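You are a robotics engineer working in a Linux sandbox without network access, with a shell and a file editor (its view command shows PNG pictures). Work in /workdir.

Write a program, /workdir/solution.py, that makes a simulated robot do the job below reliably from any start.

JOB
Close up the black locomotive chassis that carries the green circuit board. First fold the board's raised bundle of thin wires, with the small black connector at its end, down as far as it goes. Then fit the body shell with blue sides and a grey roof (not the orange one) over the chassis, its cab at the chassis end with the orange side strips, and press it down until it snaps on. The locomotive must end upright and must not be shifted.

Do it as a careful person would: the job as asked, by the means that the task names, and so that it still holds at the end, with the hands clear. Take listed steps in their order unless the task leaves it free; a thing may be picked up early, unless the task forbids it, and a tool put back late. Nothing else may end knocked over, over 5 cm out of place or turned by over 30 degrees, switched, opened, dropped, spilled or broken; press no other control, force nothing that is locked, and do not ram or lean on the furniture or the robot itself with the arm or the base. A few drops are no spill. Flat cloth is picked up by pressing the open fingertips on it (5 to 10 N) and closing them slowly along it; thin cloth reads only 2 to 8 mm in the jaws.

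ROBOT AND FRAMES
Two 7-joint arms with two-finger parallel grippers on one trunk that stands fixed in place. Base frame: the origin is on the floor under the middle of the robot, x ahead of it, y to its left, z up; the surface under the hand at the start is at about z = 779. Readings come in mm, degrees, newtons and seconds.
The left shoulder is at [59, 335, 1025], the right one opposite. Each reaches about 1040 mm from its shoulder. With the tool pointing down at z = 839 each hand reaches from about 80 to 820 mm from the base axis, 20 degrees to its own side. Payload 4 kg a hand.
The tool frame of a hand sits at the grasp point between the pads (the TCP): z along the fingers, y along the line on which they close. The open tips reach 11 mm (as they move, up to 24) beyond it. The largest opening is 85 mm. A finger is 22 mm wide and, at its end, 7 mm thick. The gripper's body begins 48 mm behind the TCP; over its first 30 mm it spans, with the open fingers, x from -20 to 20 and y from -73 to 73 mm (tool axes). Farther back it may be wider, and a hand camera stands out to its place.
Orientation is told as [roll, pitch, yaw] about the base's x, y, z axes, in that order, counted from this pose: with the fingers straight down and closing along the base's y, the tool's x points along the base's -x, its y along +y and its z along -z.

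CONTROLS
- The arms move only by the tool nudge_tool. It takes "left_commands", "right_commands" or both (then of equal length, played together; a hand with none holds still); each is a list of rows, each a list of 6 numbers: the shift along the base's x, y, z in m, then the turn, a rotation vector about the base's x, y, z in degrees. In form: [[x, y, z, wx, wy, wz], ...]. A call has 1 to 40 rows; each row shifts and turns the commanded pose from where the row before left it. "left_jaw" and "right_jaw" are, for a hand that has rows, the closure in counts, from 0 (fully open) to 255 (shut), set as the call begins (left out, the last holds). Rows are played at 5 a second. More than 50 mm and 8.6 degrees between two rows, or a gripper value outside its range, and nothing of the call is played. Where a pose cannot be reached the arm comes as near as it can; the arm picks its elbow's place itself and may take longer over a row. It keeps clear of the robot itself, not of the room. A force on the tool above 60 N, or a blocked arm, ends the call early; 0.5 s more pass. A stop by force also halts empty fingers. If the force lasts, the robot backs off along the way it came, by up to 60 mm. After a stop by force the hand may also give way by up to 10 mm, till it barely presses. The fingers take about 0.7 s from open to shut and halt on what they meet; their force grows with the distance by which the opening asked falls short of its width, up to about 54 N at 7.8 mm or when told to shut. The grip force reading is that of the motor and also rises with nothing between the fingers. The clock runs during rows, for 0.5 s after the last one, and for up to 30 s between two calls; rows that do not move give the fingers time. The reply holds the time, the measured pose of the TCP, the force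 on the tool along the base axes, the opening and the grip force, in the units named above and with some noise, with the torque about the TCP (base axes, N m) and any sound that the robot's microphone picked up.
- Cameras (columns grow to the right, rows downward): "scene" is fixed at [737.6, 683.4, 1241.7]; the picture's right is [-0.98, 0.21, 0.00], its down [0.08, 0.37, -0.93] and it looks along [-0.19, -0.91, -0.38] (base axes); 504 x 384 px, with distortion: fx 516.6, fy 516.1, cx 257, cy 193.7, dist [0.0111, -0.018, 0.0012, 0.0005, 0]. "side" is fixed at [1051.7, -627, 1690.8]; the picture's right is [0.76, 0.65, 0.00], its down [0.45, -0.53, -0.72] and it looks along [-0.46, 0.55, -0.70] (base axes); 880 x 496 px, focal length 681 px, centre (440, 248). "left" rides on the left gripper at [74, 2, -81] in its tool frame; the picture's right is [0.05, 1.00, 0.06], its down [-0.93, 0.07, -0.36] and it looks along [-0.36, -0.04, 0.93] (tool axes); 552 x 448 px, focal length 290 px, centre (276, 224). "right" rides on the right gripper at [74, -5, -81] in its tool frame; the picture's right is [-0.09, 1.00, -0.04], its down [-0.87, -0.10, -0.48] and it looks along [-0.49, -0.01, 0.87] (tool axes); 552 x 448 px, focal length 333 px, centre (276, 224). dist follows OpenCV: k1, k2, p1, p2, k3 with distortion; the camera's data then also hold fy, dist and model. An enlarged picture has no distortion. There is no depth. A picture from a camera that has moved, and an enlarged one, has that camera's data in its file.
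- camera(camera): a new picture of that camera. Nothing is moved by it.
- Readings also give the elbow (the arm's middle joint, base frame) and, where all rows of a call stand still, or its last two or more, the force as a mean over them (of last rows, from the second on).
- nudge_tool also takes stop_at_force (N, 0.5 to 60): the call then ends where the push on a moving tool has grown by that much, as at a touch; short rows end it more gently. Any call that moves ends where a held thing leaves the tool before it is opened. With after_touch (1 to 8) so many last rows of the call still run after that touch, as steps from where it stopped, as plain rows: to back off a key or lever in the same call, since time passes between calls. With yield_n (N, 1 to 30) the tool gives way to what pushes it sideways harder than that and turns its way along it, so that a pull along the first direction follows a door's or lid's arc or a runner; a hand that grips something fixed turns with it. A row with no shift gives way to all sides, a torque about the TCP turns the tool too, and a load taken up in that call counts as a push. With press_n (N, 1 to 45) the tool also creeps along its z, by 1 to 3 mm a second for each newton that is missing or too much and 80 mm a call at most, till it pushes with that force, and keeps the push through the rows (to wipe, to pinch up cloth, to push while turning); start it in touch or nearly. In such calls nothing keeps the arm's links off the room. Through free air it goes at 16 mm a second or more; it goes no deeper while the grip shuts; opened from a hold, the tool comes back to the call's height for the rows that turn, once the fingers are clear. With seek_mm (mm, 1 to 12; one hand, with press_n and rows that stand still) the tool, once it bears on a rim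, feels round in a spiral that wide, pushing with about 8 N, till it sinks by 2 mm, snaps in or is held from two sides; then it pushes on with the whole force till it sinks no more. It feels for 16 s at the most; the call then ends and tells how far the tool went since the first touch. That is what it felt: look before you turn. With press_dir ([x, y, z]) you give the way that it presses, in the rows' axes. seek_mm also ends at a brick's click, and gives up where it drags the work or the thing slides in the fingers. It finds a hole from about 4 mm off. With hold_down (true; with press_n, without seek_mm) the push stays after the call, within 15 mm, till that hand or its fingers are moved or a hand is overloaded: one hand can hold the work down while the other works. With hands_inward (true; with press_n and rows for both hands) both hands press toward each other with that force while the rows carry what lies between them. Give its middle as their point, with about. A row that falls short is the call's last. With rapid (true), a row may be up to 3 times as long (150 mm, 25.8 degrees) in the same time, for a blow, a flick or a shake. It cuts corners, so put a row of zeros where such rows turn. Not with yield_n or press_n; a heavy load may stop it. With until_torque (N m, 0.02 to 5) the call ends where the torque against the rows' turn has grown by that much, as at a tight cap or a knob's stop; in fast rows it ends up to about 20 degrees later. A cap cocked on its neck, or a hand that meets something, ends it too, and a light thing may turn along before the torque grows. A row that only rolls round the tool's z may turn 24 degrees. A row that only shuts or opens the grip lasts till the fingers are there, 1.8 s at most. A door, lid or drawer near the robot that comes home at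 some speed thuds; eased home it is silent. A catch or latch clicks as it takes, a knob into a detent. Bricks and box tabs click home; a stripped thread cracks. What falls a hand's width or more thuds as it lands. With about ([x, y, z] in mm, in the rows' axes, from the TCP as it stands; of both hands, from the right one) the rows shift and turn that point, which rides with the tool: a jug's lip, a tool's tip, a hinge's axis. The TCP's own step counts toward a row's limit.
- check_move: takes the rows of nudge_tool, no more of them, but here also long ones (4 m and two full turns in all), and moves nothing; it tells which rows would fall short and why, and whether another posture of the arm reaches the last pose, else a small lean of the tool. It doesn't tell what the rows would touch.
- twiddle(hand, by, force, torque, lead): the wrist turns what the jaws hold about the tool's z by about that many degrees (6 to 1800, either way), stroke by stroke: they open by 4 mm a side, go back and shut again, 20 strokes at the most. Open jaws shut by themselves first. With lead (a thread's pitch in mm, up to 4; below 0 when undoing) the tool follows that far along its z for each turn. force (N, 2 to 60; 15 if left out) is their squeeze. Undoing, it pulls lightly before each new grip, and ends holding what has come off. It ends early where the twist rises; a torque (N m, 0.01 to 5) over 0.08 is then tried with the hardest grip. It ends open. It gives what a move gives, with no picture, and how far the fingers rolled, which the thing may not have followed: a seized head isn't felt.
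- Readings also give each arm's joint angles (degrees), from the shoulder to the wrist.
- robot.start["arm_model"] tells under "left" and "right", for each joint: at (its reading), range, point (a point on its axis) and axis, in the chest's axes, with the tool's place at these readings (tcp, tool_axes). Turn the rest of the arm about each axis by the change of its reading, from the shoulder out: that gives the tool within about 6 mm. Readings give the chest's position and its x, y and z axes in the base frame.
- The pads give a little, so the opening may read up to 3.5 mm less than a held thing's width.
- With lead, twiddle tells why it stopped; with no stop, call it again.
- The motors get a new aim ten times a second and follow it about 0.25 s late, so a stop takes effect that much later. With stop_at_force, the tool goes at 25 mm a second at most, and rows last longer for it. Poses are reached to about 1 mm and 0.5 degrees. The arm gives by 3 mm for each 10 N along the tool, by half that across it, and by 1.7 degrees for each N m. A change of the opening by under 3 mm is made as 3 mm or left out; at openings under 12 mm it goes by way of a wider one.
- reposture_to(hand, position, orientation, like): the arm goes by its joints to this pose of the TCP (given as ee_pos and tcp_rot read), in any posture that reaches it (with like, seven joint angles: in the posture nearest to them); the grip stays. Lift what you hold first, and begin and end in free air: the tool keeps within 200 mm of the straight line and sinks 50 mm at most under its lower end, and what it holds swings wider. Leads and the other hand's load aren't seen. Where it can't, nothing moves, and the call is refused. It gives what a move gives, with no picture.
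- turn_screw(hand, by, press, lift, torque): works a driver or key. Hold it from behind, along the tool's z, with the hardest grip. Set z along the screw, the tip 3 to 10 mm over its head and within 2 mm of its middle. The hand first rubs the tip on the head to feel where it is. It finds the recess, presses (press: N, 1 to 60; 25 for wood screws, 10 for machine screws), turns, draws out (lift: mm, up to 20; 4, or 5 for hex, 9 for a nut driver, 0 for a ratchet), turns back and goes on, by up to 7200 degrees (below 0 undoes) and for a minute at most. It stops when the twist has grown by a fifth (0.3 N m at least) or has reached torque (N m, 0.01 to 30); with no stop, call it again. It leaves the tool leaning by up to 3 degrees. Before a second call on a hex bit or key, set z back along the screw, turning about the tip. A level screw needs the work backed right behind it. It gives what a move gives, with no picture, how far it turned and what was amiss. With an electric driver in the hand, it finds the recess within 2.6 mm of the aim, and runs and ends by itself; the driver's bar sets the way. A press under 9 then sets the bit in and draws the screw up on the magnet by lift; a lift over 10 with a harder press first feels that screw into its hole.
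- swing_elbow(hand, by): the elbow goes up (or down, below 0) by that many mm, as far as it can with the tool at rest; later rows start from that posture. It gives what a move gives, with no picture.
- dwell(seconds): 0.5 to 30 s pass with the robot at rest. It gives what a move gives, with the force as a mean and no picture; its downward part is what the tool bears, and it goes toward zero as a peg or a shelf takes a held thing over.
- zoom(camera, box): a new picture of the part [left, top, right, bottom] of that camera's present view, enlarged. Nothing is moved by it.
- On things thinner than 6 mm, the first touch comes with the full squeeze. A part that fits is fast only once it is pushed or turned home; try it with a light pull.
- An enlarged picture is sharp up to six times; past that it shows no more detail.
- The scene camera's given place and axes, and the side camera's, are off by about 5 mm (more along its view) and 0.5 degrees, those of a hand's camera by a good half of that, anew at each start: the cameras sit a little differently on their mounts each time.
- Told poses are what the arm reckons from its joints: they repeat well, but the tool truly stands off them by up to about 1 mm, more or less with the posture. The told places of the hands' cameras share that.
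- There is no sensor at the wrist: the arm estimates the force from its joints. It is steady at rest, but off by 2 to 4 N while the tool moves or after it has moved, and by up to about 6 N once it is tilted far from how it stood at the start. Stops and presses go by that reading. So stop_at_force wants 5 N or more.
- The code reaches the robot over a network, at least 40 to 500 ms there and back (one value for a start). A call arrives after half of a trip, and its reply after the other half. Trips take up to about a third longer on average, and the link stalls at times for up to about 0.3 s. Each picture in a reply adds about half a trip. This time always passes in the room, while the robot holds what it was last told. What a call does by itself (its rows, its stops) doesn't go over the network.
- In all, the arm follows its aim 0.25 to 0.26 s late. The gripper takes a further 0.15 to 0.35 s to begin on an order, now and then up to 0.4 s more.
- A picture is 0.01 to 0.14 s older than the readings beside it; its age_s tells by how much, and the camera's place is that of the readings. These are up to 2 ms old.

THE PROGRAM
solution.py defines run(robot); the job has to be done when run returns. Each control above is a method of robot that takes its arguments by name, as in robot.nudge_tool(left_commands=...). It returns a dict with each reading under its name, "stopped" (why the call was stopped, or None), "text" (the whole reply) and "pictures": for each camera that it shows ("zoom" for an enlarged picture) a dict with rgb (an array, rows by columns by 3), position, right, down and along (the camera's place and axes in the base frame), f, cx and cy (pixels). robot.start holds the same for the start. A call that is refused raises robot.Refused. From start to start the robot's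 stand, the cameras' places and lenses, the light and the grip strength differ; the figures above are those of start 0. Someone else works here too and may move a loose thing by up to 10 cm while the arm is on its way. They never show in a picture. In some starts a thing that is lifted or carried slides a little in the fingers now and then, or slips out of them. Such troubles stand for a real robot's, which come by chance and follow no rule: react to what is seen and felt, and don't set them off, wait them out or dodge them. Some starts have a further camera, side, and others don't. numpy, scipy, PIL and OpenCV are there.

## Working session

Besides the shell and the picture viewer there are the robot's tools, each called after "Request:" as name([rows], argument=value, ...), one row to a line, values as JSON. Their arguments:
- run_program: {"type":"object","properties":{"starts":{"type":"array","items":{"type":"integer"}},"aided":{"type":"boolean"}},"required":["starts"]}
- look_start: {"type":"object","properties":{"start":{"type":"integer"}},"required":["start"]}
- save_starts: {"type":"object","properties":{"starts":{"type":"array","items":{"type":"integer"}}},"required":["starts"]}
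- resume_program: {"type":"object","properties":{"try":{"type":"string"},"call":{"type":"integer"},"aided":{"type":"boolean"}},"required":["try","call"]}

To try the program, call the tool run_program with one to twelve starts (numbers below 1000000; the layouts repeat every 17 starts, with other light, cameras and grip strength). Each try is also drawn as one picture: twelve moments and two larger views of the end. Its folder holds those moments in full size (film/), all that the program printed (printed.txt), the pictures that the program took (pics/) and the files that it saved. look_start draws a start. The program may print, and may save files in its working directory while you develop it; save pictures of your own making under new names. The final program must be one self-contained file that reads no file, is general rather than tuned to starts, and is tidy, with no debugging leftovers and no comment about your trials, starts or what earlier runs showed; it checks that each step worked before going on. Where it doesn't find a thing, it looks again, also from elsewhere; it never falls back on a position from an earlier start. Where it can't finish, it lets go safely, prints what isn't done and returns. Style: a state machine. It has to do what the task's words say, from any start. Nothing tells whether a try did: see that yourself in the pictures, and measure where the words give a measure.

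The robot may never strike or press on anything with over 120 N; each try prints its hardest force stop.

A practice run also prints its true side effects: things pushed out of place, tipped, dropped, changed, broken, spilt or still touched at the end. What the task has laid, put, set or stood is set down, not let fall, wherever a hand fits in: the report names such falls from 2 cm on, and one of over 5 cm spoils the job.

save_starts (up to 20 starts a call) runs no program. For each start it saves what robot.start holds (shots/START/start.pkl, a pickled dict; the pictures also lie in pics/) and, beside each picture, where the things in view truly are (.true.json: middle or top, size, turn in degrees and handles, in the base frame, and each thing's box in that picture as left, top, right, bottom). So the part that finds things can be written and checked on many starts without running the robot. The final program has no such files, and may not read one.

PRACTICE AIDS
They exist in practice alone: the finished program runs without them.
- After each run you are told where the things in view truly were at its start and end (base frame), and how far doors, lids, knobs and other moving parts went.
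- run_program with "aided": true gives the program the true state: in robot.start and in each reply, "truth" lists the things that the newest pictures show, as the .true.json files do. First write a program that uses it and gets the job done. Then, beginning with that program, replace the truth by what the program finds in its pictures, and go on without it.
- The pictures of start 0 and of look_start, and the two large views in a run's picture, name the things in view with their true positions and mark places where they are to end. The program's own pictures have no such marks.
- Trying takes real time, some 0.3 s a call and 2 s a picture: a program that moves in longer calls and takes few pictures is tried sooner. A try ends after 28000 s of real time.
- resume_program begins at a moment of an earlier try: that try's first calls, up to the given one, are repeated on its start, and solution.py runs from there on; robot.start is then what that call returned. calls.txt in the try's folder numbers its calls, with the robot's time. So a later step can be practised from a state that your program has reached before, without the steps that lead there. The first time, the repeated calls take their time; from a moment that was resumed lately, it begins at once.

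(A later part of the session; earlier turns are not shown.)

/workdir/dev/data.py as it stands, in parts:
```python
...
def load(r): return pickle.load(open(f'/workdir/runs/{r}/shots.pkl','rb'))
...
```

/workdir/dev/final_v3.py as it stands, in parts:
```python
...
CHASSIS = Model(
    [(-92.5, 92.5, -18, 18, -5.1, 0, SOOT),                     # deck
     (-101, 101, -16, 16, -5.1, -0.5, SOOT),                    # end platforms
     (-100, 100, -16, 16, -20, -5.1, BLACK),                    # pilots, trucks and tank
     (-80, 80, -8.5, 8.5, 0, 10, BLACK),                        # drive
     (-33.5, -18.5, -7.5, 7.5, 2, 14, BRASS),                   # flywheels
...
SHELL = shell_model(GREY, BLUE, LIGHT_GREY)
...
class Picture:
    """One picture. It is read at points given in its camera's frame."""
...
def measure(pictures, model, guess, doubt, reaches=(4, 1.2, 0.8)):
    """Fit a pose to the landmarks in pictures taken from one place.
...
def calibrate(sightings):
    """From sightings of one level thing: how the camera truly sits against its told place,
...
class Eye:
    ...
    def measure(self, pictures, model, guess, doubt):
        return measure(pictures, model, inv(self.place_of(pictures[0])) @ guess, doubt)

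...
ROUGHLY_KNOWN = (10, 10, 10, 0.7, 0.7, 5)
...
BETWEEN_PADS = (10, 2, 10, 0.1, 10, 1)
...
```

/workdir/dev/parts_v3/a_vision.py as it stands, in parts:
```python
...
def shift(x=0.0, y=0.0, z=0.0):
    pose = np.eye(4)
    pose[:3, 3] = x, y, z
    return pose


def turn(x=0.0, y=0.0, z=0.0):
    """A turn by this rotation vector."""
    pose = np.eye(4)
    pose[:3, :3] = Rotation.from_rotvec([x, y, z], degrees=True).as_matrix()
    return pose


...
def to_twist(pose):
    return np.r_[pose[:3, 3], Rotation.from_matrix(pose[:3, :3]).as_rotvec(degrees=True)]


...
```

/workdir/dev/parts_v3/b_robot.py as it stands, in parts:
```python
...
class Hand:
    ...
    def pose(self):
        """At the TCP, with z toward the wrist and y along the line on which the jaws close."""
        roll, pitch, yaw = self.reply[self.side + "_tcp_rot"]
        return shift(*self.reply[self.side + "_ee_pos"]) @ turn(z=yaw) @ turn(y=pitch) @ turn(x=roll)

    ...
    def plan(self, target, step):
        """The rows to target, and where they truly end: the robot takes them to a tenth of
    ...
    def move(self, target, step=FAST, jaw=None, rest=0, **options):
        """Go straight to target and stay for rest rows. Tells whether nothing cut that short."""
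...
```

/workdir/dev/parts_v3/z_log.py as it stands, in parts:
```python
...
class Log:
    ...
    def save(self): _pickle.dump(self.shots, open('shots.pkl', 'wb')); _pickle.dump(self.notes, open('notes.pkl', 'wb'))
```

```bash
cd /workdir && head -9 runs/042_start2000/printed.txt; cat > dev/x1.py <<'EOF'


def run(robot):
    np.set_printoptions(precision=1, suppress=True, linewidth=200, floatmode='fixed', sign=' ')
    out = []
    def go(rows):
        r = robot.nudge_tool(left_commands=rows); return r
    r = go([[0, 0, 0.008, 0, 0, 0]])
    tot = np.zeros(3)
    def step(tag, *ws):
        nonlocal tot
        r = go([[0, 0, 0, *w] for w in ws]); tot = tot + np.sum(ws, 0)
        out.append(f"{tag} sum {tot} pos {r['left_ee_pos']} rot {r['left_tcp_rot']} q {r['left_joint angles']}")
    for i in range(8): step('z-', (0, 0, -0.1))
    for i in range(12): step('z+', (0, 0, 0.1))
    step('back', (0, 0, -0.4))
    for dz in (0, -0.1, -0.1, -0.1, -0.1, 0.1, 0.1, 0.1, 0.1): step('nodx', (1, 0, 0), (-1, 0, dz))
    for dz in (0, -0.1, -0.1, -0.1, -0.1, 0.1, 0.1, 0.1, 0.1): step('nodz', (0, 0, 1), (0, 0, -1 + dz))
    open('log.txt', 'w').write('\n'.join(out) + '\n')
EOF
cat dev/parts/a_vision.py dev/parts/b_robot.py dev/x1.py > solution.py
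```

```text
up [677.0, 79.6, 882.7] [-0.1, 25.1, 109.1] [-5.7, 53.4, -38.7, 69.6, 12.9, 49.0, 48.0]
zero [ 0.00  0.00  0.00] sum [ 0.00  0.00  0.00] pos [677.0, 79.6, 882.5] rot [-0.1, 25.1, 109.1]
zero [ 0.00  0.00  0.00] sum [ 0.00  0.00  0.00] pos [677.0, 79.6, 882.5] rot [-0.1, 25.1, 109.1]
zero [ 0.00  0.00  0.00] sum [ 0.00  0.00  0.00] pos [677.0, 79.6, 882.5] rot [-0.1, 25.1, 109.1]
nod [ 0.10  0.00  0.00] sum [ 0.10  0.00  0.00] pos [677.0, 79.6, 882.6] rot [-0.1, 25.1, 109.1]
nod [-0.10  0.00  0.00] sum [ 0.00  0.00  0.00] pos [677.0, 79.6, 882.5] rot [-0.1, 25.1, 109.1]
nod [ 0.10  0.00  0.00] sum [ 0.10  0.00  0.00] pos [677.0, 79.6, 882.5] rot [-0.1, 25.1, 109.1]
nod [-0.10  0.00  0.00] sum [ 0.00  0.00  0.00] pos [677.0, 79.6, 882.6] rot [-0.1, 25.1, 109.1]
z- [ 0.00  0.00 -0.10] sum [ 0.00  0.00 -0.10] pos [677.0, 79.6, 882.5] rot [-0.1, 25.1, 109.1]
```

Request:
resume_program(try="041_start2000", call=141, aided=true)

```text
start 2000: the program ran to its end; ended at 283 s after 40 calls; force stops 0; side effects: spare shell is still touched; picture: runs/043_start2000/film.png
truly, at the start (base frame, mm): wire harness middle [661.0, 134.0, 841.0], turned to -40.0 degrees (shut -100.0, open 0.0); locomotive chassis middle [676.0, 85.0, 810.0], turned -71.0 degrees; harness socket middle [658.0, 146.0, 847.0], turned to -25.0 degrees (shut -25.0, open 90.0); steel probe middle [563.0, 96.0, 773.0], turned -86.0 degrees; front truck middle [654.0, 151.0, 797.0], turned to -0.0 degrees (shut 0.0, open 4.0); five-pin plug middle [693.0, 140.0, 829.0], turned -54.0 degrees; roller stand middle [650.0, 163.0, 780.0], turned -71.0 degrees; headlight lead middle [717.0, 152.0, 839.0]; sound decoder middle [675.0, 87.0, 830.0], turned -71.0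 degrees; roller stand middle [659.0, 134.0, 780.0], turned -71.0 degrees; motor flywheel middle [674.0, 90.0, 815.0], turned to 0.0 degrees (shut 0.0, open 360.0); rear lamp lead middle [724.0, 131.0, 833.0]; speaker lead middle [730.0, 130.0, 835.0]; locomotive shell middle [733.0, 135.0, 835.0], turned -73.0 degrees; blue spare shell middle [495.0, -19.0, 788.0], turned -81.0 degrees; track cleaning block middle [620.0, 457.0, 780.0], turned -101.0 degrees
truly, at the end (base frame, mm): locomotive chassis middle [676.0, 85.0, 810.0], turned -72.0 degrees; blue spare shell middle [675.0, 86.0, 867.0], turned -71.0 degrees; sound decoder middle [675.0, 87.0, 830.0], turned -72.0 degrees; motor flywheel middle [674.0, 90.0, 815.0], turned to -0.0 degrees (shut 0.0, open 360.0); five-pin plug middle [693.0, 140.0, 829.0], turned -54.0 degrees; rear lamp lead middle [724.0, 131.0, 833.0]; harness socket middle [659.0, 144.0, 824.0], turned to -25.9 degrees (shut -25.0, open 90.0); locomotive shell middle [733.0, 135.0, 835.0], turned -73.0 degrees; boxed speaker middle [759.0, 75.0, 828.0], turned -73.0 degrees; rear truck leading wheelset middle [690.0, 41.0, 792.0], turned to -0.0 degrees (shut 0.0, open 360.0); rear truck middle [696.0, 24.0, 797.0], turned to 0.0 degrees (shut 0.0, open 4.0); wedge foam cradle middle [721.0, 132.0, 796.0]; roller stand middle [690.0, 41.0, 780.0], turned -71.0 degrees; front truck middle [654.0, 151.0, 797.0], turned to -0.0 degrees (shut 0.0, open 4.0); rear coupler middle [710.0, -17.0, 798.0], turned to 0.0 degrees (shut 0.0, open 18.0); roller stand middle [650.0, 163.0, 780.0], turned -71.0 degrees
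truly, parts that move: wire harness turns from -100 (shut) to 0 (open) degrees: -40 at the start, -40 to -40 on the way, -40 at the end; harness socket turns from -25 (shut) to 90 (open) degrees: -25 at the start, -25.9 to -25 on the way, -25.9 at the end; front truck turns from 0 (shut) to 4 (open) degrees: -0 at the start, -0 to -0 on the way, -0 at the end; motor flywheel turns from 0 (shut) to 360 (open) degrees: 0 at the start, 0 to 0 on the way, -0 at the end; rear truck leading wheelset turns from 0 (shut) to 360 (open) degrees: -0 at the start, -0 to -0 on the way, -0 at the end; rear truck turns from 0 (shut) to 4 (open) degrees: 0 at the start, 0 to 0 on the way, 0 at the end; rear coupler turns from 0 (shut) to 18 (open) degrees: 0 at the start, 0 to 0 on the way, 0 at the end
```

```bash
cd /workdir && cat runs/043_start2000/log.txt
```

```text
z- sum [ 0.0  0.0 -0.1] pos [677.0, 79.6, 882.5] rot [-0.1, 25.1, 109.1] q [-5.7, 53.5, -38.7, 69.5, 12.9, 49.0, 48.0]
z- sum [ 0.0  0.0 -0.2] pos [677.1, 79.7, 882.5] rot [0.0, 25.1, 108.6] q [-5.8, 53.6, -38.9, 69.2, 13.0, 49.3, 48.5]
z- sum [ 0.0  0.0 -0.3] pos [677.0, 79.6, 882.4] rot [0.0, 25.1, 108.6] q [-5.8, 53.6, -38.9, 69.3, 13.0, 49.3, 48.5]
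z- sum [ 0.0  0.0 -0.4] pos [677.1, 79.6, 882.5] rot [-0.1, 25.1, 108.6] q [-5.8, 53.6, -38.9, 69.3, 13.0, 49.3, 48.5]
z- sum [ 0.0  0.0 -0.5] pos [677.0, 79.6, 882.5] rot [0.0, 25.1, 108.6] q [-5.8, 53.6, -38.9, 69.3, 13.0, 49.3, 48.5]
z- sum [ 0.0  0.0 -0.6] pos [677.1, 79.6, 882.5] rot [0.0, 25.1, 108.6] q [-5.8, 53.6, -38.9, 69.3, 13.0, 49.3, 48.5]
z- sum [ 0.0  0.0 -0.7] pos [677.2, 79.7, 882.4] rot [-0.1, 25.2, 108.1] q [-5.8, 53.8, -39.1, 69.0, 13.0, 49.7, 49.1]
z- sum [ 0.0  0.0 -0.8] pos [677.1, 79.6, 882.4] rot [0.0, 25.1, 108.1] q [-5.8, 53.8, -39.1, 69.0, 13.0, 49.7, 49.1]
z+ sum [ 0.0  0.0 -0.7] pos [677.1, 79.6, 882.5] rot [-0.1, 25.1, 108.1] q [-5.8, 53.8, -39.1, 69.0, 13.0, 49.7, 49.1]
z+ sum [ 0.0  0.0 -0.6] pos [677.1, 79.6, 882.4] rot [0.0, 25.1, 108.1] q [-5.8, 53.8, -39.1, 69.0, 13.0, 49.7, 49.1]
z+ sum [ 0.0  0.0 -0.5] pos [677.1, 79.6, 882.4] rot [0.0, 25.1, 108.1] q [-5.8, 53.8, -39.1, 69.0, 13.0, 49.7, 49.1]
z+ sum [ 0.0  0.0 -0.4] pos [676.9, 79.5, 882.4] rot [0.0, 25.1, 108.6] q [-5.8, 53.6, -38.9, 69.3, 13.0, 49.3, 48.5]
z+ sum [ 0.0  0.0 -0.3] pos [677.1, 79.6, 882.5] rot [0.0, 25.1, 108.6] q [-5.8, 53.6, -38.9, 69.3, 13.0, 49.3, 48.5]
z+ sum [ 0.0  0.0 -0.2] pos [677.0, 79.5, 882.4] rot [0.0, 25.1, 108.6] q [-5.8, 53.6, -38.9, 69.3, 13.0, 49.3, 48.5]
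z+ sum [ 0.0  0.0 -0.1] pos [677.1, 79.6, 882.4] rot [0.0, 25.1, 108.6] q [-5.8, 53.6, -38.9, 69.3, 13.0, 49.3, 48.5]
z+ sum [ 0.0  0.0 -0.0] pos [677.1, 79.6, 882.4] rot [0.0, 25.1, 108.6] q [-5.8, 53.6, -38.9, 69.3, 13.0, 49.3, 48.5]
z+ sum [ 0.0  0.0  0.1] pos [677.0, 79.5, 882.4] rot [-0.1, 25.1, 109.1] q [-5.7, 53.4, -38.7, 69.6, 12.9, 48.9, 48.0]
z+ sum [ 0.0  0.0  0.2] pos [677.0, 79.6, 882.4] rot [0.0, 25.1, 109.1] q [-5.7, 53.5, -38.7, 69.6, 12.9, 49.0, 48.0]
z+ sum [ 0.0  0.0  0.3] pos [677.0, 79.6, 882.3] rot [0.0, 25.1, 109.1] q [-5.7, 53.5, -38.7, 69.6, 12.9, 49.0, 48.0]
z+ sum [ 0.0  0.0  0.4] pos [677.0, 79.6, 882.4] rot [0.0, 25.1, 109.1] q [-5.7, 53.5, -38.7, 69.6, 12.9, 49.0, 48.0]
back sum [ 0.0  0.0  0.0] pos [677.0, 79.6, 882.4] rot [0.0, 25.1, 109.1] q [-5.7, 53.5, -38.7, 69.6, 12.9, 49.0, 48.0]
nodx sum [ 0.0  0.0  0.0] pos [676.7, 79.7, 882.5] rot [0.0, 25.2, 109.1] q [-5.8, 53.5, -38.7, 69.6, 12.9, 49.0, 48.1]
nodx sum [ 0.0  0.0 -0.1] pos [676.6, 79.7, 882.7] rot [0.1, 25.2, 109.1] q [-5.8, 53.5, -38.8, 69.6, 12.8, 49.0, 48.2]
nodx sum [ 0.0  0.0 -0.2] pos [676.6, 80.2, 882.0] rot [-0.2, 24.9, 108.4] q [-5.6, 53.5, -38.7, 69.4, 13.1, 49.3, 48.5]
nodx sum [ 0.0  0.0 -0.3] pos [676.6, 79.8, 883.2] rot [-0.2, 25.0, 108.4] q [-5.7, 53.5, -38.7, 69.3, 13.0, 49.4, 48.6]
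nodx sum [ 0.0  0.0 -0.4] pos [676.9, 80.2, 882.6] rot [-0.2, 25.2, 108.5] q [-5.9, 53.5, -38.9, 69.5, 12.9, 49.1, 48.7]
nodx sum [ 0.0  0.0 -0.3] pos [676.9, 79.8, 882.3] rot [-0.2, 25.2, 108.5] q [-5.9, 53.6, -38.9, 69.5, 12.9, 49.1, 48.7]
nodx sum [ 0.0  0.0 -0.2] pos [676.7, 79.7, 883.2] rot [-0.2, 25.2, 108.5] q [-5.8, 53.5, -38.9, 69.4, 12.9, 49.2, 48.7]
nodx sum [ 0.0  0.0 -0.1] pos [676.8, 79.6, 883.0] rot [-0.1, 25.1, 108.9] q [-5.7, 53.4, -38.6, 69.5, 12.9, 49.0, 48.3]
nodx sum [ 0.0  0.0 -0.0] pos [677.0, 79.9, 882.5] rot [-0.1, 25.2, 108.9] q [-5.8, 53.5, -38.7, 69.6, 12.8, 48.9, 48.4]
nodz sum [ 0.0  0.0 -0.0] pos [676.7, 79.7, 882.6] rot [-0.1, 25.2, 108.9] q [-6.3, 53.9, -40.1, 69.6, 14.5, 49.1, 47.3]
nodz sum [ 0.0  0.0 -0.1] pos [676.9, 79.9, 882.5] rot [-0.1, 25.3, 108.9] q [-6.3, 53.9, -40.1, 69.6, 14.4, 49.1, 47.3]
nodz sum [ 0.0  0.0 -0.2] pos [677.2, 80.1, 882.9] rot [0.0, 25.3, 108.9] q [-6.4, 53.9, -40.2, 69.4, 14.4, 49.3, 47.4]
nodz sum [ 0.0  0.0 -0.3] pos [676.7, 79.7, 882.9] rot [0.0, 25.3, 108.5] q [-6.4, 54.0, -40.3, 69.3, 14.4, 49.5, 47.8]
nodz sum [ 0.0  0.0 -0.4] pos [677.2, 80.2, 882.5] rot [0.0, 25.3, 108.5] q [-6.5, 54.1, -40.3, 69.1, 14.4, 49.6, 47.9]
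nodz sum [ 0.0  0.0 -0.3] pos [677.3, 79.9, 882.3] rot [0.1, 25.2, 108.8] q [-6.3, 54.1, -40.1, 69.2, 14.3, 49.4, 47.5]
nodz sum [ 0.0  0.0 -0.2] pos [676.5, 80.1, 882.5] rot [0.1, 25.2, 108.7] q [-6.4, 54.0, -40.2, 69.4, 14.3, 49.4, 47.7]
nodz sum [ 0.0  0.0 -0.1] pos [676.6, 80.3, 882.9] rot [0.2, 25.2, 109.1] q [-6.4, 53.9, -40.1, 69.4, 14.2, 49.3, 47.3]
nodz sum [ 0.0  0.0 -0.0] pos [676.9, 80.0, 882.6] rot [0.2, 25.2, 109.1] q [-6.3, 53.9, -40.1, 69.4, 14.2, 49.3, 47.3]
```

```bash
cd /workdir && cat > dev/x1.py <<'EOF'


def run(robot):
    np.set_printoptions(precision=1, suppress=True, linewidth=200, floatmode='fixed', sign=' ')
    out = []
    def go(rows):
        r = robot.nudge_tool(left_commands=rows); return r
    r = go([[0, 0, 0.010, 0, 0, 0]])
    tot = np.zeros(3); last = r['left_tcp_rot'][2]
    def step(tag, *ws):
        nonlocal tot, last
        r = go([[0, 0, 0, *w] for w in ws]); tot = tot + np.sum(ws, 0); y = r['left_tcp_rot'][2]
        out.append(f"{tag} e0 {108.9+tot[2]-last:5.1f} moved {y-last:5.1f} err {y-108.9-tot[2]:5.1f} pos {r['left_ee_pos']} rot {r['left_tcp_rot']}"); last = y
    for s in np.arange(0.4, 2.05, 0.1).round(1):
        step(f'+{s}', (0, 0, s)); step(f'-{s}', (0, 0, -s))
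    for s in np.arange(0.6, 2.05, 0.2).round(1):
        step(f'nod{s}', (0, 0, s), (0, 0, -s)); step(f'nod-{s}', (0, 0, -s), (0, 0, s))
    open('log.txt', 'w').write('\n'.join(out) + '\n')
EOF
cat dev/parts/a_vision.py dev/parts/b_robot.py dev/x1.py > solution.py
```

```text
(no output)
```

Request:
resume_program(try="041_start2000", call=141, aided=true)

```text
start 2000: the program ran to its end; ended at 290 s after 51 calls; force stops 0; side effects: spare shell is still touched; picture: runs/044_start2000/film.png
truly, at the start (base frame, mm): wire harness middle [661.0, 134.0, 841.0], turned to -40.0 degrees (shut -100.0, open 0.0); locomotive chassis middle [676.0, 85.0, 810.0], turned -71.0 degrees; harness socket middle [658.0, 146.0, 847.0], turned to -25.0 degrees (shut -25.0, open 90.0); steel probe middle [563.0, 96.0, 773.0], turned -86.0 degrees; front truck middle [654.0, 151.0, 797.0], turned to -0.0 degrees (shut 0.0, open 4.0); five-pin plug middle [693.0, 140.0, 829.0], turned -54.0 degrees; roller stand middle [650.0, 163.0, 780.0], turned -71.0 degrees; headlight lead middle [717.0, 152.0, 839.0]; sound decoder middle [675.0, 87.0, 830.0], turned -71.0 degrees; roller stand middle [659.0, 134.0, 780.0], turned -71.0 degrees; motor flywheel middle [674.0, 90.0, 815.0], turned to 0.0 degrees (shut 0.0, open 360.0); rear lamp lead middle [724.0, 131.0, 833.0]; speaker lead middle [730.0, 130.0, 835.0]; locomotive shell middle [733.0, 135.0, 835.0], turned -73.0 degrees; blue spare shell middle [495.0, -19.0, 788.0], turned -81.0 degrees; track cleaning block middle [620.0, 457.0, 780.0], turned -101.0 degrees
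truly, at the end (base frame, mm): locomotive chassis middle [676.0, 85.0, 810.0], turned -72.0 degrees; blue spare shell middle [675.0, 86.0, 864.0], turned -71.0 degrees; sound decoder middle [675.0, 87.0, 830.0], turned -72.0 degrees; motor flywheel middle [674.0, 90.0, 815.0], turned to -0.0 degrees (shut 0.0, open 360.0); five-pin plug middle [693.0, 140.0, 829.0], turned -54.0 degrees; rear lamp lead middle [724.0, 131.0, 833.0]; locomotive shell middle [733.0, 135.0, 835.0], turned -73.0 degrees; boxed speaker middle [759.0, 75.0, 828.0], turned -73.0 degrees; rear truck leading wheelset middle [690.0, 41.0, 792.0], turned to -0.0 degrees (shut 0.0, open 360.0); rear truck middle [696.0, 24.0, 797.0], turned to 0.0 degrees (shut 0.0, open 4.0); wedge foam cradle middle [721.0, 132.0, 796.0]; front truck middle [654.0, 151.0, 797.0], turned to -0.0 degrees (shut 0.0, open 4.0); roller stand middle [690.0, 41.0, 780.0], turned -71.0 degrees; rear coupler middle [710.0, -17.0, 798.0], turned to 0.0 degrees (shut 0.0, open 18.0); roller stand middle [650.0, 163.0, 780.0], turned -71.0 degrees; steel probe middle [563.0, 96.0, 773.0], turned -86.0 degrees
truly, parts that move: wire harness turns from -100 (shut) to 0 (open) degrees: -40 at the start, -40 to -40 on the way, -40 at the end; harness socket turns from -25 (shut) to 90 (open) degrees: -25 at the start, -25.9 to -25 on the way, -25.9 at the end; front truck turns from 0 (shut) to 4 (open) degrees: -0 at the start, -0 to -0 on the way, -0 at the end; motor flywheel turns from 0 (shut) to 360 (open) degrees: 0 at the start, 0 to 0 on the way, -0 at the end; rear truck leading wheelset turns from 0 (shut) to 360 (open) degrees: -0 at the start, -0 to -0 on the way, -0 at the end; rear truck turns from 0 (shut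) to 4 (open) degrees: 0 at the start, 0 to 0 on the way, 0 at the end; rear coupler turns from 0 (shut) to 18 (open) degrees: 0 at the start, 0 to 0 on the way, 0 at the end
```

```bash
cd /workdir && cat runs/044_start2000/log.txt
```

```text
+0.4 e0   0.2 moved   0.0 err  -0.2 pos [676.9, 79.7, 884.7] rot [-0.1, 25.1, 109.1]
-0.4 e0  -0.2 moved   0.0 err   0.2 pos [676.9, 79.7, 884.7] rot [-0.1, 25.1, 109.1]
+0.5 e0   0.3 moved   0.0 err  -0.3 pos [676.9, 79.7, 884.6] rot [-0.1, 25.1, 109.1]
-0.5 e0  -0.2 moved   0.0 err   0.2 pos [676.9, 79.7, 884.7] rot [-0.1, 25.1, 109.1]
+0.6 e0   0.4 moved   0.5 err   0.1 pos [676.8, 79.6, 884.5] rot [-0.1, 25.1, 109.6]
-0.6 e0  -0.7 moved  -0.5 err   0.2 pos [677.0, 79.7, 884.7] rot [-0.1, 25.1, 109.1]
+0.7 e0   0.5 moved   0.5 err  -0.0 pos [676.8, 79.6, 884.4] rot [-0.1, 25.1, 109.6]
-0.7 e0  -0.7 moved  -0.5 err   0.2 pos [676.9, 79.7, 884.6] rot [-0.1, 25.1, 109.1]
+0.8 e0   0.6 moved   0.5 err  -0.1 pos [676.8, 79.5, 884.3] rot [-0.1, 25.1, 109.6]
-0.8 e0  -0.7 moved  -0.5 err   0.2 pos [676.9, 79.7, 884.5] rot [-0.1, 25.2, 109.1]
+0.9 e0   0.7 moved   0.5 err  -0.2 pos [676.8, 79.6, 884.3] rot [-0.1, 25.2, 109.6]
-0.9 e0  -0.7 moved  -0.5 err   0.2 pos [677.0, 79.7, 884.5] rot [0.0, 25.2, 109.1]
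+1.0 e0   0.8 moved   0.9 err   0.1 pos [677.0, 79.8, 885.0] rot [0.0, 25.2, 110.0]
-1.0 e0  -1.1 moved  -1.0 err   0.1 pos [677.3, 80.0, 884.6] rot [0.0, 25.2, 109.0]
+1.1 e0   1.0 moved   1.0 err  -0.0 pos [677.1, 79.7, 884.3] rot [0.0, 25.2, 110.0]
-1.1 e0  -1.1 moved  -1.0 err   0.1 pos [677.2, 80.0, 884.6] rot [0.0, 25.2, 109.0]
+1.2 e0   1.1 moved   1.0 err  -0.1 pos [677.2, 80.0, 884.3] rot [0.0, 25.1, 110.0]
-1.2 e0  -1.1 moved  -1.0 err   0.1 pos [677.1, 80.0, 884.2] rot [0.0, 25.2, 109.0]
+1.3 e0   1.2 moved   1.0 err  -0.2 pos [677.0, 79.7, 884.3] rot [0.0, 25.2, 110.0]
-1.3 e0  -1.1 moved  -1.0 err   0.1 pos [677.1, 80.0, 884.2] rot [0.0, 25.2, 109.0]
+1.4 e0   1.3 moved   1.3 err  -0.0 pos [677.1, 80.1, 884.8] rot [0.1, 25.2, 110.3]
-1.4 e0  -1.4 moved  -1.4 err   0.0 pos [677.2, 80.0, 884.6] rot [0.0, 25.2, 108.9]
+1.5 e0   1.5 moved   1.4 err  -0.1 pos [677.1, 79.9, 884.3] rot [0.1, 25.1, 110.3]
-1.5 e0  -1.4 moved  -1.4 err   0.0 pos [677.4, 79.9, 884.8] rot [0.0, 25.2, 108.9]
+1.6 e0   1.6 moved   1.5 err  -0.1 pos [677.2, 79.6, 884.7] rot [0.0, 25.2, 110.4]
-1.6 e0  -1.5 moved  -1.5 err   0.0 pos [677.4, 80.0, 884.7] rot [0.0, 25.2, 108.9]
+1.7 e0   1.7 moved   1.5 err  -0.2 pos [677.3, 79.6, 884.6] rot [0.0, 25.2, 110.4]
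-1.7 e0  -1.5 moved  -1.5 err   0.0 pos [677.4, 80.1, 884.4] rot [0.0, 25.2, 108.9]
+1.8 e0   1.8 moved   1.9 err   0.1 pos [677.2, 79.7, 884.1] rot [0.1, 25.2, 110.8]
-1.8 e0  -1.9 moved  -1.9 err   0.0 pos [677.4, 79.9, 884.6] rot [0.0, 25.3, 108.9]
+1.9 e0   1.9 moved   1.9 err  -0.0 pos [677.3, 79.8, 884.1] rot [0.1, 25.3, 110.8]
-1.9 e0  -1.9 moved  -1.9 err   0.0 pos [677.2, 80.3, 884.7] rot [0.0, 25.2, 108.9]
+2.0 e0   2.0 moved   1.9 err  -0.1 pos [677.1, 80.1, 884.3] rot [0.1, 25.2, 110.8]
-2.0 e0  -1.9 moved  -1.7 err   0.2 pos [677.3, 79.7, 884.0] rot [0.0, 25.2, 109.1]
nod0.6 e0  -0.2 moved   0.0 err   0.2 pos [677.2, 79.7, 884.1] rot [0.0, 25.2, 109.1]
nod-0.6 e0  -0.2 moved   0.0 err   0.2 pos [677.3, 79.7, 884.0] rot [0.0, 25.2, 109.1]
nod0.8 e0  -0.2 moved  -0.1 err   0.1 pos [676.9, 80.0, 883.6] rot [0.1, 25.2, 109.0]
nod-0.8 e0  -0.1 moved  -0.1 err   0.0 pos [676.7, 80.0, 884.4] rot [0.0, 25.1, 108.9]
nod1.0 e0   0.0 moved   0.1 err   0.1 pos [677.0, 80.0, 884.4] rot [0.0, 25.2, 109.0]
nod-1.0 e0  -0.1 moved   0.0 err   0.1 pos [677.0, 79.8, 884.3] rot [0.0, 25.2, 109.0]
nod1.2 e0  -0.1 moved   0.0 err   0.1 pos [677.3, 79.8, 884.6] rot [0.0, 25.2, 109.0]
nod-1.2 e0  -0.1 moved  -0.3 err  -0.2 pos [677.1, 79.7, 884.3] rot [0.0, 25.2, 108.7]
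nod1.4 e0   0.2 moved   0.0 err  -0.2 pos [677.5, 80.2, 884.6] rot [-0.1, 25.3, 108.7]
nod-1.4 e0   0.2 moved   0.1 err  -0.1 pos [676.9, 80.5, 884.5] rot [-0.1, 25.2, 108.8]
nod1.6 e0   0.1 moved   0.0 err  -0.1 pos [676.9, 80.1, 884.6] rot [-0.2, 25.3, 108.8]
nod-1.6 e0   0.1 moved   0.0 err  -0.1 pos [677.0, 80.1, 884.6] rot [-0.3, 25.3, 108.8]
nod1.8 e0   0.1 moved   0.0 err  -0.1 pos [677.1, 79.8, 884.0] rot [-0.2, 25.3, 108.8]
nod-1.8 e0   0.1 moved   0.2 err   0.1 pos [676.9, 79.3, 884.5] rot [0.1, 25.4, 109.0]
nod2.0 e0  -0.1 moved   0.0 err   0.1 pos [677.3, 79.9, 885.1] rot [0.0, 25.1, 109.0]
nod-2.0 e0  -0.1 moved  -0.1 err   0.0 pos [677.2, 80.0, 884.0] rot [0.0, 25.1, 108.9]
```

```bash
cd /workdir && cat > dev/x1.py <<'EOF'


def run(robot):
    out = []
    hand = Hand(robot, 'left')
    hand.aim = shift(*hand.aim[:3, 3]) @ turn(z=-0.2) @ shift(*-hand.aim[:3, 3]) @ hand.aim
    hand.move(shift(z=12) @ hand.aim); base = hand.aim
    def about(pose, *w): return shift(*pose[:3, 3]) @ turn(*w) @ shift(*-pose[:3, 3]) @ pose
    def path(*targets):
        rows = []
        for t in targets:
            r, hand.aim = hand.plan(t, 40); rows += r
        hand.reply = robot.nudge_tool(left_commands=rows)
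    sizes = (0.8, -1.0, 1.2, -1.4, 1.6, -1.8)
    kinds = dict(
        z1=lambda t, s: path(about(t, 0, 0, s), t),
        y1=lambda t, s: path(t @ turn(y=s), t),
        y2=lambda t, s: (path(t @ turn(y=s)), path(t)),
        d2=lambda t, s: (path(t @ turn(y=s, z=s)), path(t)),
        y0=lambda t, s: path(t @ turn(y=0.3 * np.sign(s))),
    )
    for name, nod in kinds.items():
        for h in (-0.3, -0.1, 0.1, 0.2, 0.4):
            t = about(base, 0, 0, h); path(base @ turn(z=2)); path(t)
            ms = [to_twist(hand.pose @ inv(t))[3:]]
            for s in sizes:
                nod(t, s); ms.append(to_twist(hand.pose @ inv(t))[3:])
            out.append(f'{name} {h:4.1f} z ' + ' '.join('%5.2f' % m[2] for m in ms) + '  | tilt ' + ' '.join('%4.2f' % norm(m[:2]) for m in ms))
    open('log.txt', 'w').write('\n'.join(out) + '\n')
EOF
cat dev/parts/a_vision.py dev/parts/b_robot.py dev/x1.py > solution.py
```

```text
(no output)
```

Request:
resume_program(try="041_start2000", call=141, aided=true)

```text
start 2000: the program ran to its end; ended at 468 s after 261 calls; force stops 0; side effects: spare shell is still touched; picture: runs/045_start2000/film.png
truly, at the start (base frame, mm): wire harness middle [661.0, 134.0, 841.0], turned to -40.0 degrees (shut -100.0, open 0.0); locomotive chassis middle [676.0, 85.0, 810.0], turned -71.0 degrees; harness socket middle [658.0, 146.0, 847.0], turned to -25.0 degrees (shut -25.0, open 90.0); steel probe middle [563.0, 96.0, 773.0], turned -86.0 degrees; front truck middle [654.0, 151.0, 797.0], turned to -0.0 degrees (shut 0.0, open 4.0); five-pin plug middle [693.0, 140.0, 829.0], turned -54.0 degrees; roller stand middle [650.0, 163.0, 780.0], turned -71.0 degrees; headlight lead middle [717.0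, 152.0, 839.0]; sound decoder middle [675.0, 87.0, 830.0], turned -71.0 degrees; roller stand middle [659.0, 134.0, 780.0], turned -71.0 degrees; motor flywheel middle [674.0, 90.0, 815.0], turned to 0.0 degrees (shut 0.0, open 360.0); rear lamp lead middle [724.0, 131.0, 833.0]; speaker lead middle [730.0, 130.0, 835.0]; locomotive shell middle [733.0, 135.0, 835.0], turned -73.0 degrees; blue spare shell middle [495.0, -19.0, 788.0], turned -81.0 degrees; track cleaning block middle [620.0, 457.0, 780.0], turned -101.0 degrees
truly, at the end (base frame, mm): locomotive chassis middle [676.0, 83.0, 810.0], turned -71.0 degrees; blue spare shell middle [676.0, 85.0, 854.0], turned -71.0 degrees; motor flywheel middle [674.0, 88.0, 815.0], turned to 0.0 degrees (shut 0.0, open 360.0); five-pin plug middle [693.0, 140.0, 829.0], turned -54.0 degrees; rear lamp lead middle [724.0, 131.0, 833.0]; locomotive shell middle [733.0, 135.0, 835.0], turned -73.0 degrees; boxed speaker middle [759.0, 75.0, 828.0], turned -73.0 degrees; rear truck leading wheelset middle [691.0, 40.0, 792.0], turned to 0.0 degrees (shut 0.0, open 360.0); rear truck middle [696.0, 22.0, 797.0], turned to 0.0 degrees (shut 0.0, open 4.0); wedge foam cradle middle [721.0, 132.0, 796.0]; front truck middle [654.0, 149.0, 797.0], turned to -0.0 degrees (shut 0.0, open 4.0); roller stand middle [691.0, 40.0, 780.0], turned -72.0 degrees; rear coupler middle [710.0, -18.0, 798.0], turned to -0.0 degrees (shut 0.0, open 18.0); roller stand middle [650.0, 161.0, 780.0], turned -72.0 degrees; steel probe middle [563.0, 96.0, 773.0], turned -86.0 degrees; channel foam cradle middle [826.0, 146.0, 789.0]
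truly, parts that move: wire harness turns from -100 (shut) to 0 (open) degrees: -40 at the start, -40 to -40 on the way, -40 at the end; harness socket turns from -25 (shut) to 90 (open) degrees: -25 at the start, -25.9 to -25 on the way, -25.9 at the end; front truck turns from 0 (shut) to 4 (open) degrees: -0 at the start, -0 to 0.2 on the way, -0 at the end; motor flywheel turns from 0 (shut) to 360 (open) degrees: 0 at the start, 0 to 0 on the way, 0 at the end; rear truck leading wheelset turns from 0 (shut) to 360 (open) degrees: -0 at the start, -0 to -0 on the way, 0 at the end; rear truck turns from 0 (shut) to 4 (open) degrees: 0 at the start, 0 to 0.1 on the way, 0 at the end; rear coupler turns from 0 (shut) to 18 (open) degrees: 0 at the start, 0 to 0 on the way, -0 at the end
```

```bash
cd /workdir && cat runs/045_start2000/log.txt
```

```text
z1 -0.3 z  0.04  0.00  0.00  0.04 -0.06  0.00  0.14  | tilt 0.13 0.10 0.00 0.13 0.09 0.00 0.13
z1 -0.1 z  0.24  0.24 -0.06 -0.10 -0.16  0.20  0.10  | tilt 0.13 0.13 0.13 0.10 0.09 0.00 0.10
z1  0.1 z  0.14  0.00  0.04  0.14 -0.22  0.14  0.10  | tilt 0.13 0.00 0.09 0.13 0.21 0.09 0.00
z1  0.2 z  0.04  0.04  0.00  0.00  0.00  0.00 -0.16  | tilt 0.09 0.09 0.00 0.00 0.00 0.10 0.09
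z1  0.4 z -0.02  0.04 -0.11  0.24 -0.06  0.24  0.10  | tilt 0.21 0.22 0.27 0.22 0.22 0.31 0.20
y1 -0.3 z  0.26  0.20  0.16  0.14  0.04  0.04 -0.02  | tilt 0.22 0.00 0.13 0.09 0.13 0.13 0.18
y1 -0.1 z -0.02  0.08 -0.02 -0.02 -0.06 -0.16  0.30  | tilt 0.18 0.18 0.21 0.21 0.09 0.13 0.20
y1  0.1 z  0.04  0.04  0.04  0.04  0.04  0.14  0.04  | tilt 0.22 0.22 0.13 0.22 0.09 0.13 0.13
y1  0.2 z -0.06 -0.12 -0.12 -0.01 -0.07 -0.07 -0.17  | tilt 0.13 0.18 0.21 0.27 0.29 0.34 0.34
y1  0.4 z  0.08  0.18  0.18  0.18  0.04  0.19  0.04  | tilt 0.21 0.18 0.21 0.21 0.22 0.27 0.09
y2 -0.3 z  0.16  0.14  0.14  0.14  0.24  0.14  0.10  | tilt 0.09 0.09 0.09 0.09 0.31 0.13 0.10
y2 -0.1 z -0.04 -0.08 -0.09  0.00  0.00  0.00 -0.04  | tilt 0.13 0.21 0.27 0.10 0.00 0.20 0.13
y2  0.1 z -0.08 -0.10 -0.10 -0.06 -0.06 -0.06 -0.04  | tilt 0.18 0.00 0.00 0.09 0.09 0.09 0.22
y2  0.2 z -0.12 -0.01 -0.07  0.03  0.00 -0.10 -0.06  | tilt 0.21 0.27 0.27 0.27 0.00 0.00 0.09
y2  0.4 z  0.28 -0.12 -0.07 -0.07 -0.10 -0.04 -0.04  | tilt 0.18 0.18 0.27 0.27 0.00 0.22 0.13
d2 -0.3 z -0.20  0.10  0.06  0.10 -0.03  0.20 -0.06  | tilt 0.10 0.10 0.22 0.10 0.41 0.00 0.09
d2 -0.1 z  0.16  0.16  0.16  0.14  0.10  0.13  0.20  | tilt 0.09 0.09 0.13 0.09 0.10 0.29 0.10
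d2  0.1 z  0.02  0.23 -0.07  0.22 -0.12  0.24  0.20  | tilt 0.21 0.29 0.27 0.21 0.27 0.22 0.30
d2  0.2 z  0.10  0.10  0.26 -0.03  0.10 -0.06  0.06  | tilt 0.20 0.20 0.09 0.34 0.20 0.13 0.22
d2  0.4 z  0.00  0.00 -0.14 -0.04  0.00 -0.10 -0.10  | tilt 0.20 0.20 0.22 0.09 0.20 0.10 0.30
y0 -0.3 z -0.10 -0.16 -0.12 -0.16 -0.06 -0.10 -0.06  | tilt 0.00 0.31 0.27 0.22 0.31 0.20 0.41
y0 -0.1 z  0.08  0.19  0.18  0.19  0.18  0.19  0.18  | tilt 0.18 0.44 0.21 0.53 0.21 0.53 0.21
y0  0.1 z  0.00  0.00  0.00  0.00  0.04  0.00  0.04  | tilt 0.10 0.40 0.10 0.40 0.13 0.40 0.13
y0  0.2 z  0.22  0.23  0.23  0.23  0.23  0.23 -0.14  | tilt 0.21 0.48 0.29 0.48 0.29 0.48 0.41
y0  0.4 z  0.20  0.20  0.24  0.20  0.24  0.20  0.24  | tilt 0.30 0.20 0.31 0.30 0.31 0.30 0.31
```

```bash
cd /workdir && cat runs/040_start2000/pics/084_zoom.json; echo; cat > dev/t17.py <<'EOF'
import sys, json, glob
sys.dont_write_bytecode = True
sys.path.insert(0, '/workdir/dev')
from final_v3 import *
from PIL import Image
np.set_printoptions(precision=2, suppress=True, linewidth=200, floatmode='fixed', sign=' ')
R = '/workdir/runs/' + sys.argv[1] + '/pics/'
def P(n):
    f = glob.glob(R + '%03d_*.png' % n); f = [x for x in f if 'zoom' in x or 'left' in x][0]
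    d = json.load(open(f[:-3] + 'json')); d['rgb'] = np.array(Image.open(f).convert('RGB')); return Picture(d)
ns = sorted(int(f.split('/')[-1][:3]) for f in glob.glob(R + '*_zoom.png')); print(ns)
ch = shift(*map(float, sys.argv[2:5])) @ turn(z=float(sys.argv[5]) + 180) @ shift(1.5, 0, -2.4)
S = []
for grp in (ns[1:4], ns[4:7], ns[7:10], ns[10:13]):
    ps = [P(n) for n in grp]; s = measure(ps, CHASSIS, inv(ps[0].camera) @ ch, ROUGHLY_KNOWN); S.append(s)
corr, ch, dis = calibrate(S); print([s.landmarks for s in S], to_twist(corr), to_twist(ch), dis)
for n in map(int, sys.argv[6:]):
    p = P(n); cam = p.camera @ corr; best = None
    for h in (42, 36, 30, 24, 18, 12, 7, 2):
        s = measure([p], SHELL, inv(cam) @ ch @ shift(z=h), BETWEEN_PADS)
        if best is None or s.landmarks > best.landmarks: best = s
    print(n, best.landmarks, 'vs seat', to_twist(inv(ch) @ cam @ best.pose), 'in cam', to_twist(best.pose))
EOF
python3 -B dev/t17.py 040_start2000 676 85 810 -71.4 84 101 107 122 127 142 164 181 196
```

```text
{"position": [701.5, 21.9, 998.1], "right": [-0.9265, -0.3757, 0.0188], "down": [-0.3669, 0.9136, 0.1755], "along": [-0.0831, 0.1557, -0.9843], "f": 565.9, "cx": 262.9, "cy": 232.4, "age_s": 0.101}
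[8, 10, 11, 12, 16, 17, 18, 22, 23, 24, 27, 28, 29, 33, 42, 51, 58, 63, 65, 68, 72, 77, 78, 79, 80, 84, 101, 107, 122, 127, 142, 158, 159, 160, 161, 164, 181, 196, 203, 204, 205, 206, 232, 233, 234, 235]
[17, 17, 17, 16] [-2.49 -0.76  4.85  0.12  0.31 -0.12] [ 675.62   85.92  807.90    0.00    0.00  108.78] 1.6161087863393877
84 5 vs seat [ 0.66  0.56 42.23  0.00 -0.02  0.14] in cam [  -0.77   43.78  152.96 -119.34 -126.22  -12.44]
101 5 vs seat [ 0.31  0.39  4.41  0.00 -2.45  0.16] in cam [  -0.80   45.17  152.15 -120.74 -127.53   -9.90]
107 5 vs seat [-0.34  0.14  4.25  0.01 -2.43  0.07] in cam [  -0.96   46.63  151.16 -122.30 -129.01   -7.35]
122 5 vs seat [ 0.81  0.91  5.49  0.00 -1.20  0.15] in cam [  -0.79   47.20  150.63 -122.73 -129.39   -5.93]
127 5 vs seat [ 0.85 -0.03  4.38  0.01 -2.40  0.19] in cam [ -0.84  48.34 149.94 123.87 130.38   3.64]
142 5 vs seat [ 1.61  0.47  9.19  0.01 -3.62 -0.34] in cam [ -1.02  50.33 145.70 122.06 128.52   0.01]
164 5 vs seat [ 0.51  1.00 42.10  0.01 -0.09 -0.16] in cam [ -0.88  48.82 149.48 123.37 129.92   2.66]
181 5 vs seat [ 0.29  0.60  4.45  0.00 -2.50 -0.06] in cam [ -0.89  50.04 148.53 122.27 128.50   0.10]
196 5 vs seat [ 0.14 -0.36  2.18  0.01 -0.62 -0.53] in cam [ -0.88  50.20 148.33 122.14 128.28  -0.24]
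```

```bash
cd /workdir && cat >> dev/t17.py <<'EOF'
for grp in ((78, 79, 80), (159, 160, 161), (203, 204, 205), (232, 233, 234)):
    ps = [P(n) for n in grp]; cam = ps[0].camera @ corr; s = measure(ps, CHASSIS, inv(cam) @ ch, STANDING)
    print(grp, s.landmarks, to_twist(inv(ch) @ cam @ s.pose))
ims = [np.array(Image.open(R + '%03d_zoom.png' % n).convert('RGB')) for n in (58, 80, 161, 101, 196, 205)]
Image.fromarray(np.vstack([np.hstack(ims[:3]), np.hstack(ims[3:])])).save('/workdir/dev/v.png')
EOF
python3 -B dev/t17.py 040_start2000 676 85 810 -71.4 | tail -4; grep -E "calib|CHASSIS" runs/041_start2000/log.txt | cut -c1-150
```

```text
(78, 79, 80) 16 [ 0.10  0.24 -0.14 -0.01  0.03 -0.04]
(159, 160, 161) 16 [ 0.06  0.01  0.01 -0.01  0.02 -0.37]
(203, 204, 205) 14 [ 0.15 -0.11 -0.12  0.01 -0.01 -0.04]
(232, 233, 234) 14 [ 0.50 -0.30 -0.10  0.01  0.02 -0.00]
== FIND_CHASSIS t 8.3 shot 1 | harness -40.0 -25.0 shell [495.0, -19.0, 788.0] -81.0 0 ch [676.0, 85.0, 810.0]
  measure CHASSIS 17 [-1.54 -0.85  2.25 -0.02  0.16  1.33]
== SURVEY_CHASSIS t 10.3 shot 6 | harness -40.0 -25.0 shell [495.0, -19.0, 788.0] -81.0 0 ch [676.0, 85.0, 810.0]
  measure CHASSIS 17 [ 0.64  2.16 -0.46 -0.08  0.12  0.02]
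  calib [-3.12 -1.15  2.36  0.18  0.08  0.09] [ 673.94   83.72  808.90    0.00    0.00  108.53] 1.0
  measure CHASSIS 17 [ 1.26  0.12  1.22 -0.23  0.01  0.06]
  calib [-0.62 -1.87  3.16  0.30  0.05  0.12] [ 672.93   85.89  807.52    0.00    0.00  108.48] 1.1
  measure CHASSIS 16 [-2.90 -1.63  2.81 -0.35  0.09  0.01]
  calib [-2.27 -0.27  4.62  0.20  0.30 -0.10] [ 675.41   86.10  808.13    0.00    0.00  108.77] 2.1
  measure CHASSIS 9 [-0.20 -0.08  0.24 -0.00  0.03  0.15]
  measure CHASSIS 10 [-0.04 -0.01  0.18  0.00  0.04 -0.04]
  measure CHASSIS 10 [ 0.08 -0.15 -0.14 -0.01  0.03 -0.02]
  measure CHASSIS 10 [-0.01 -0.00 -0.06  0.00  0.05 -0.04]
  measure CHASSIS 16 [ 0.28  0.38 -0.33 -0.00  0.08 -0.11]
  measure CHASSIS 14 [-0.12 -0.05  0.16  0.01  0.01  0.32]
  measure CHASSIS 14 [ 0.22  0.25  0.10  0.01  0.01 -0.09]
```

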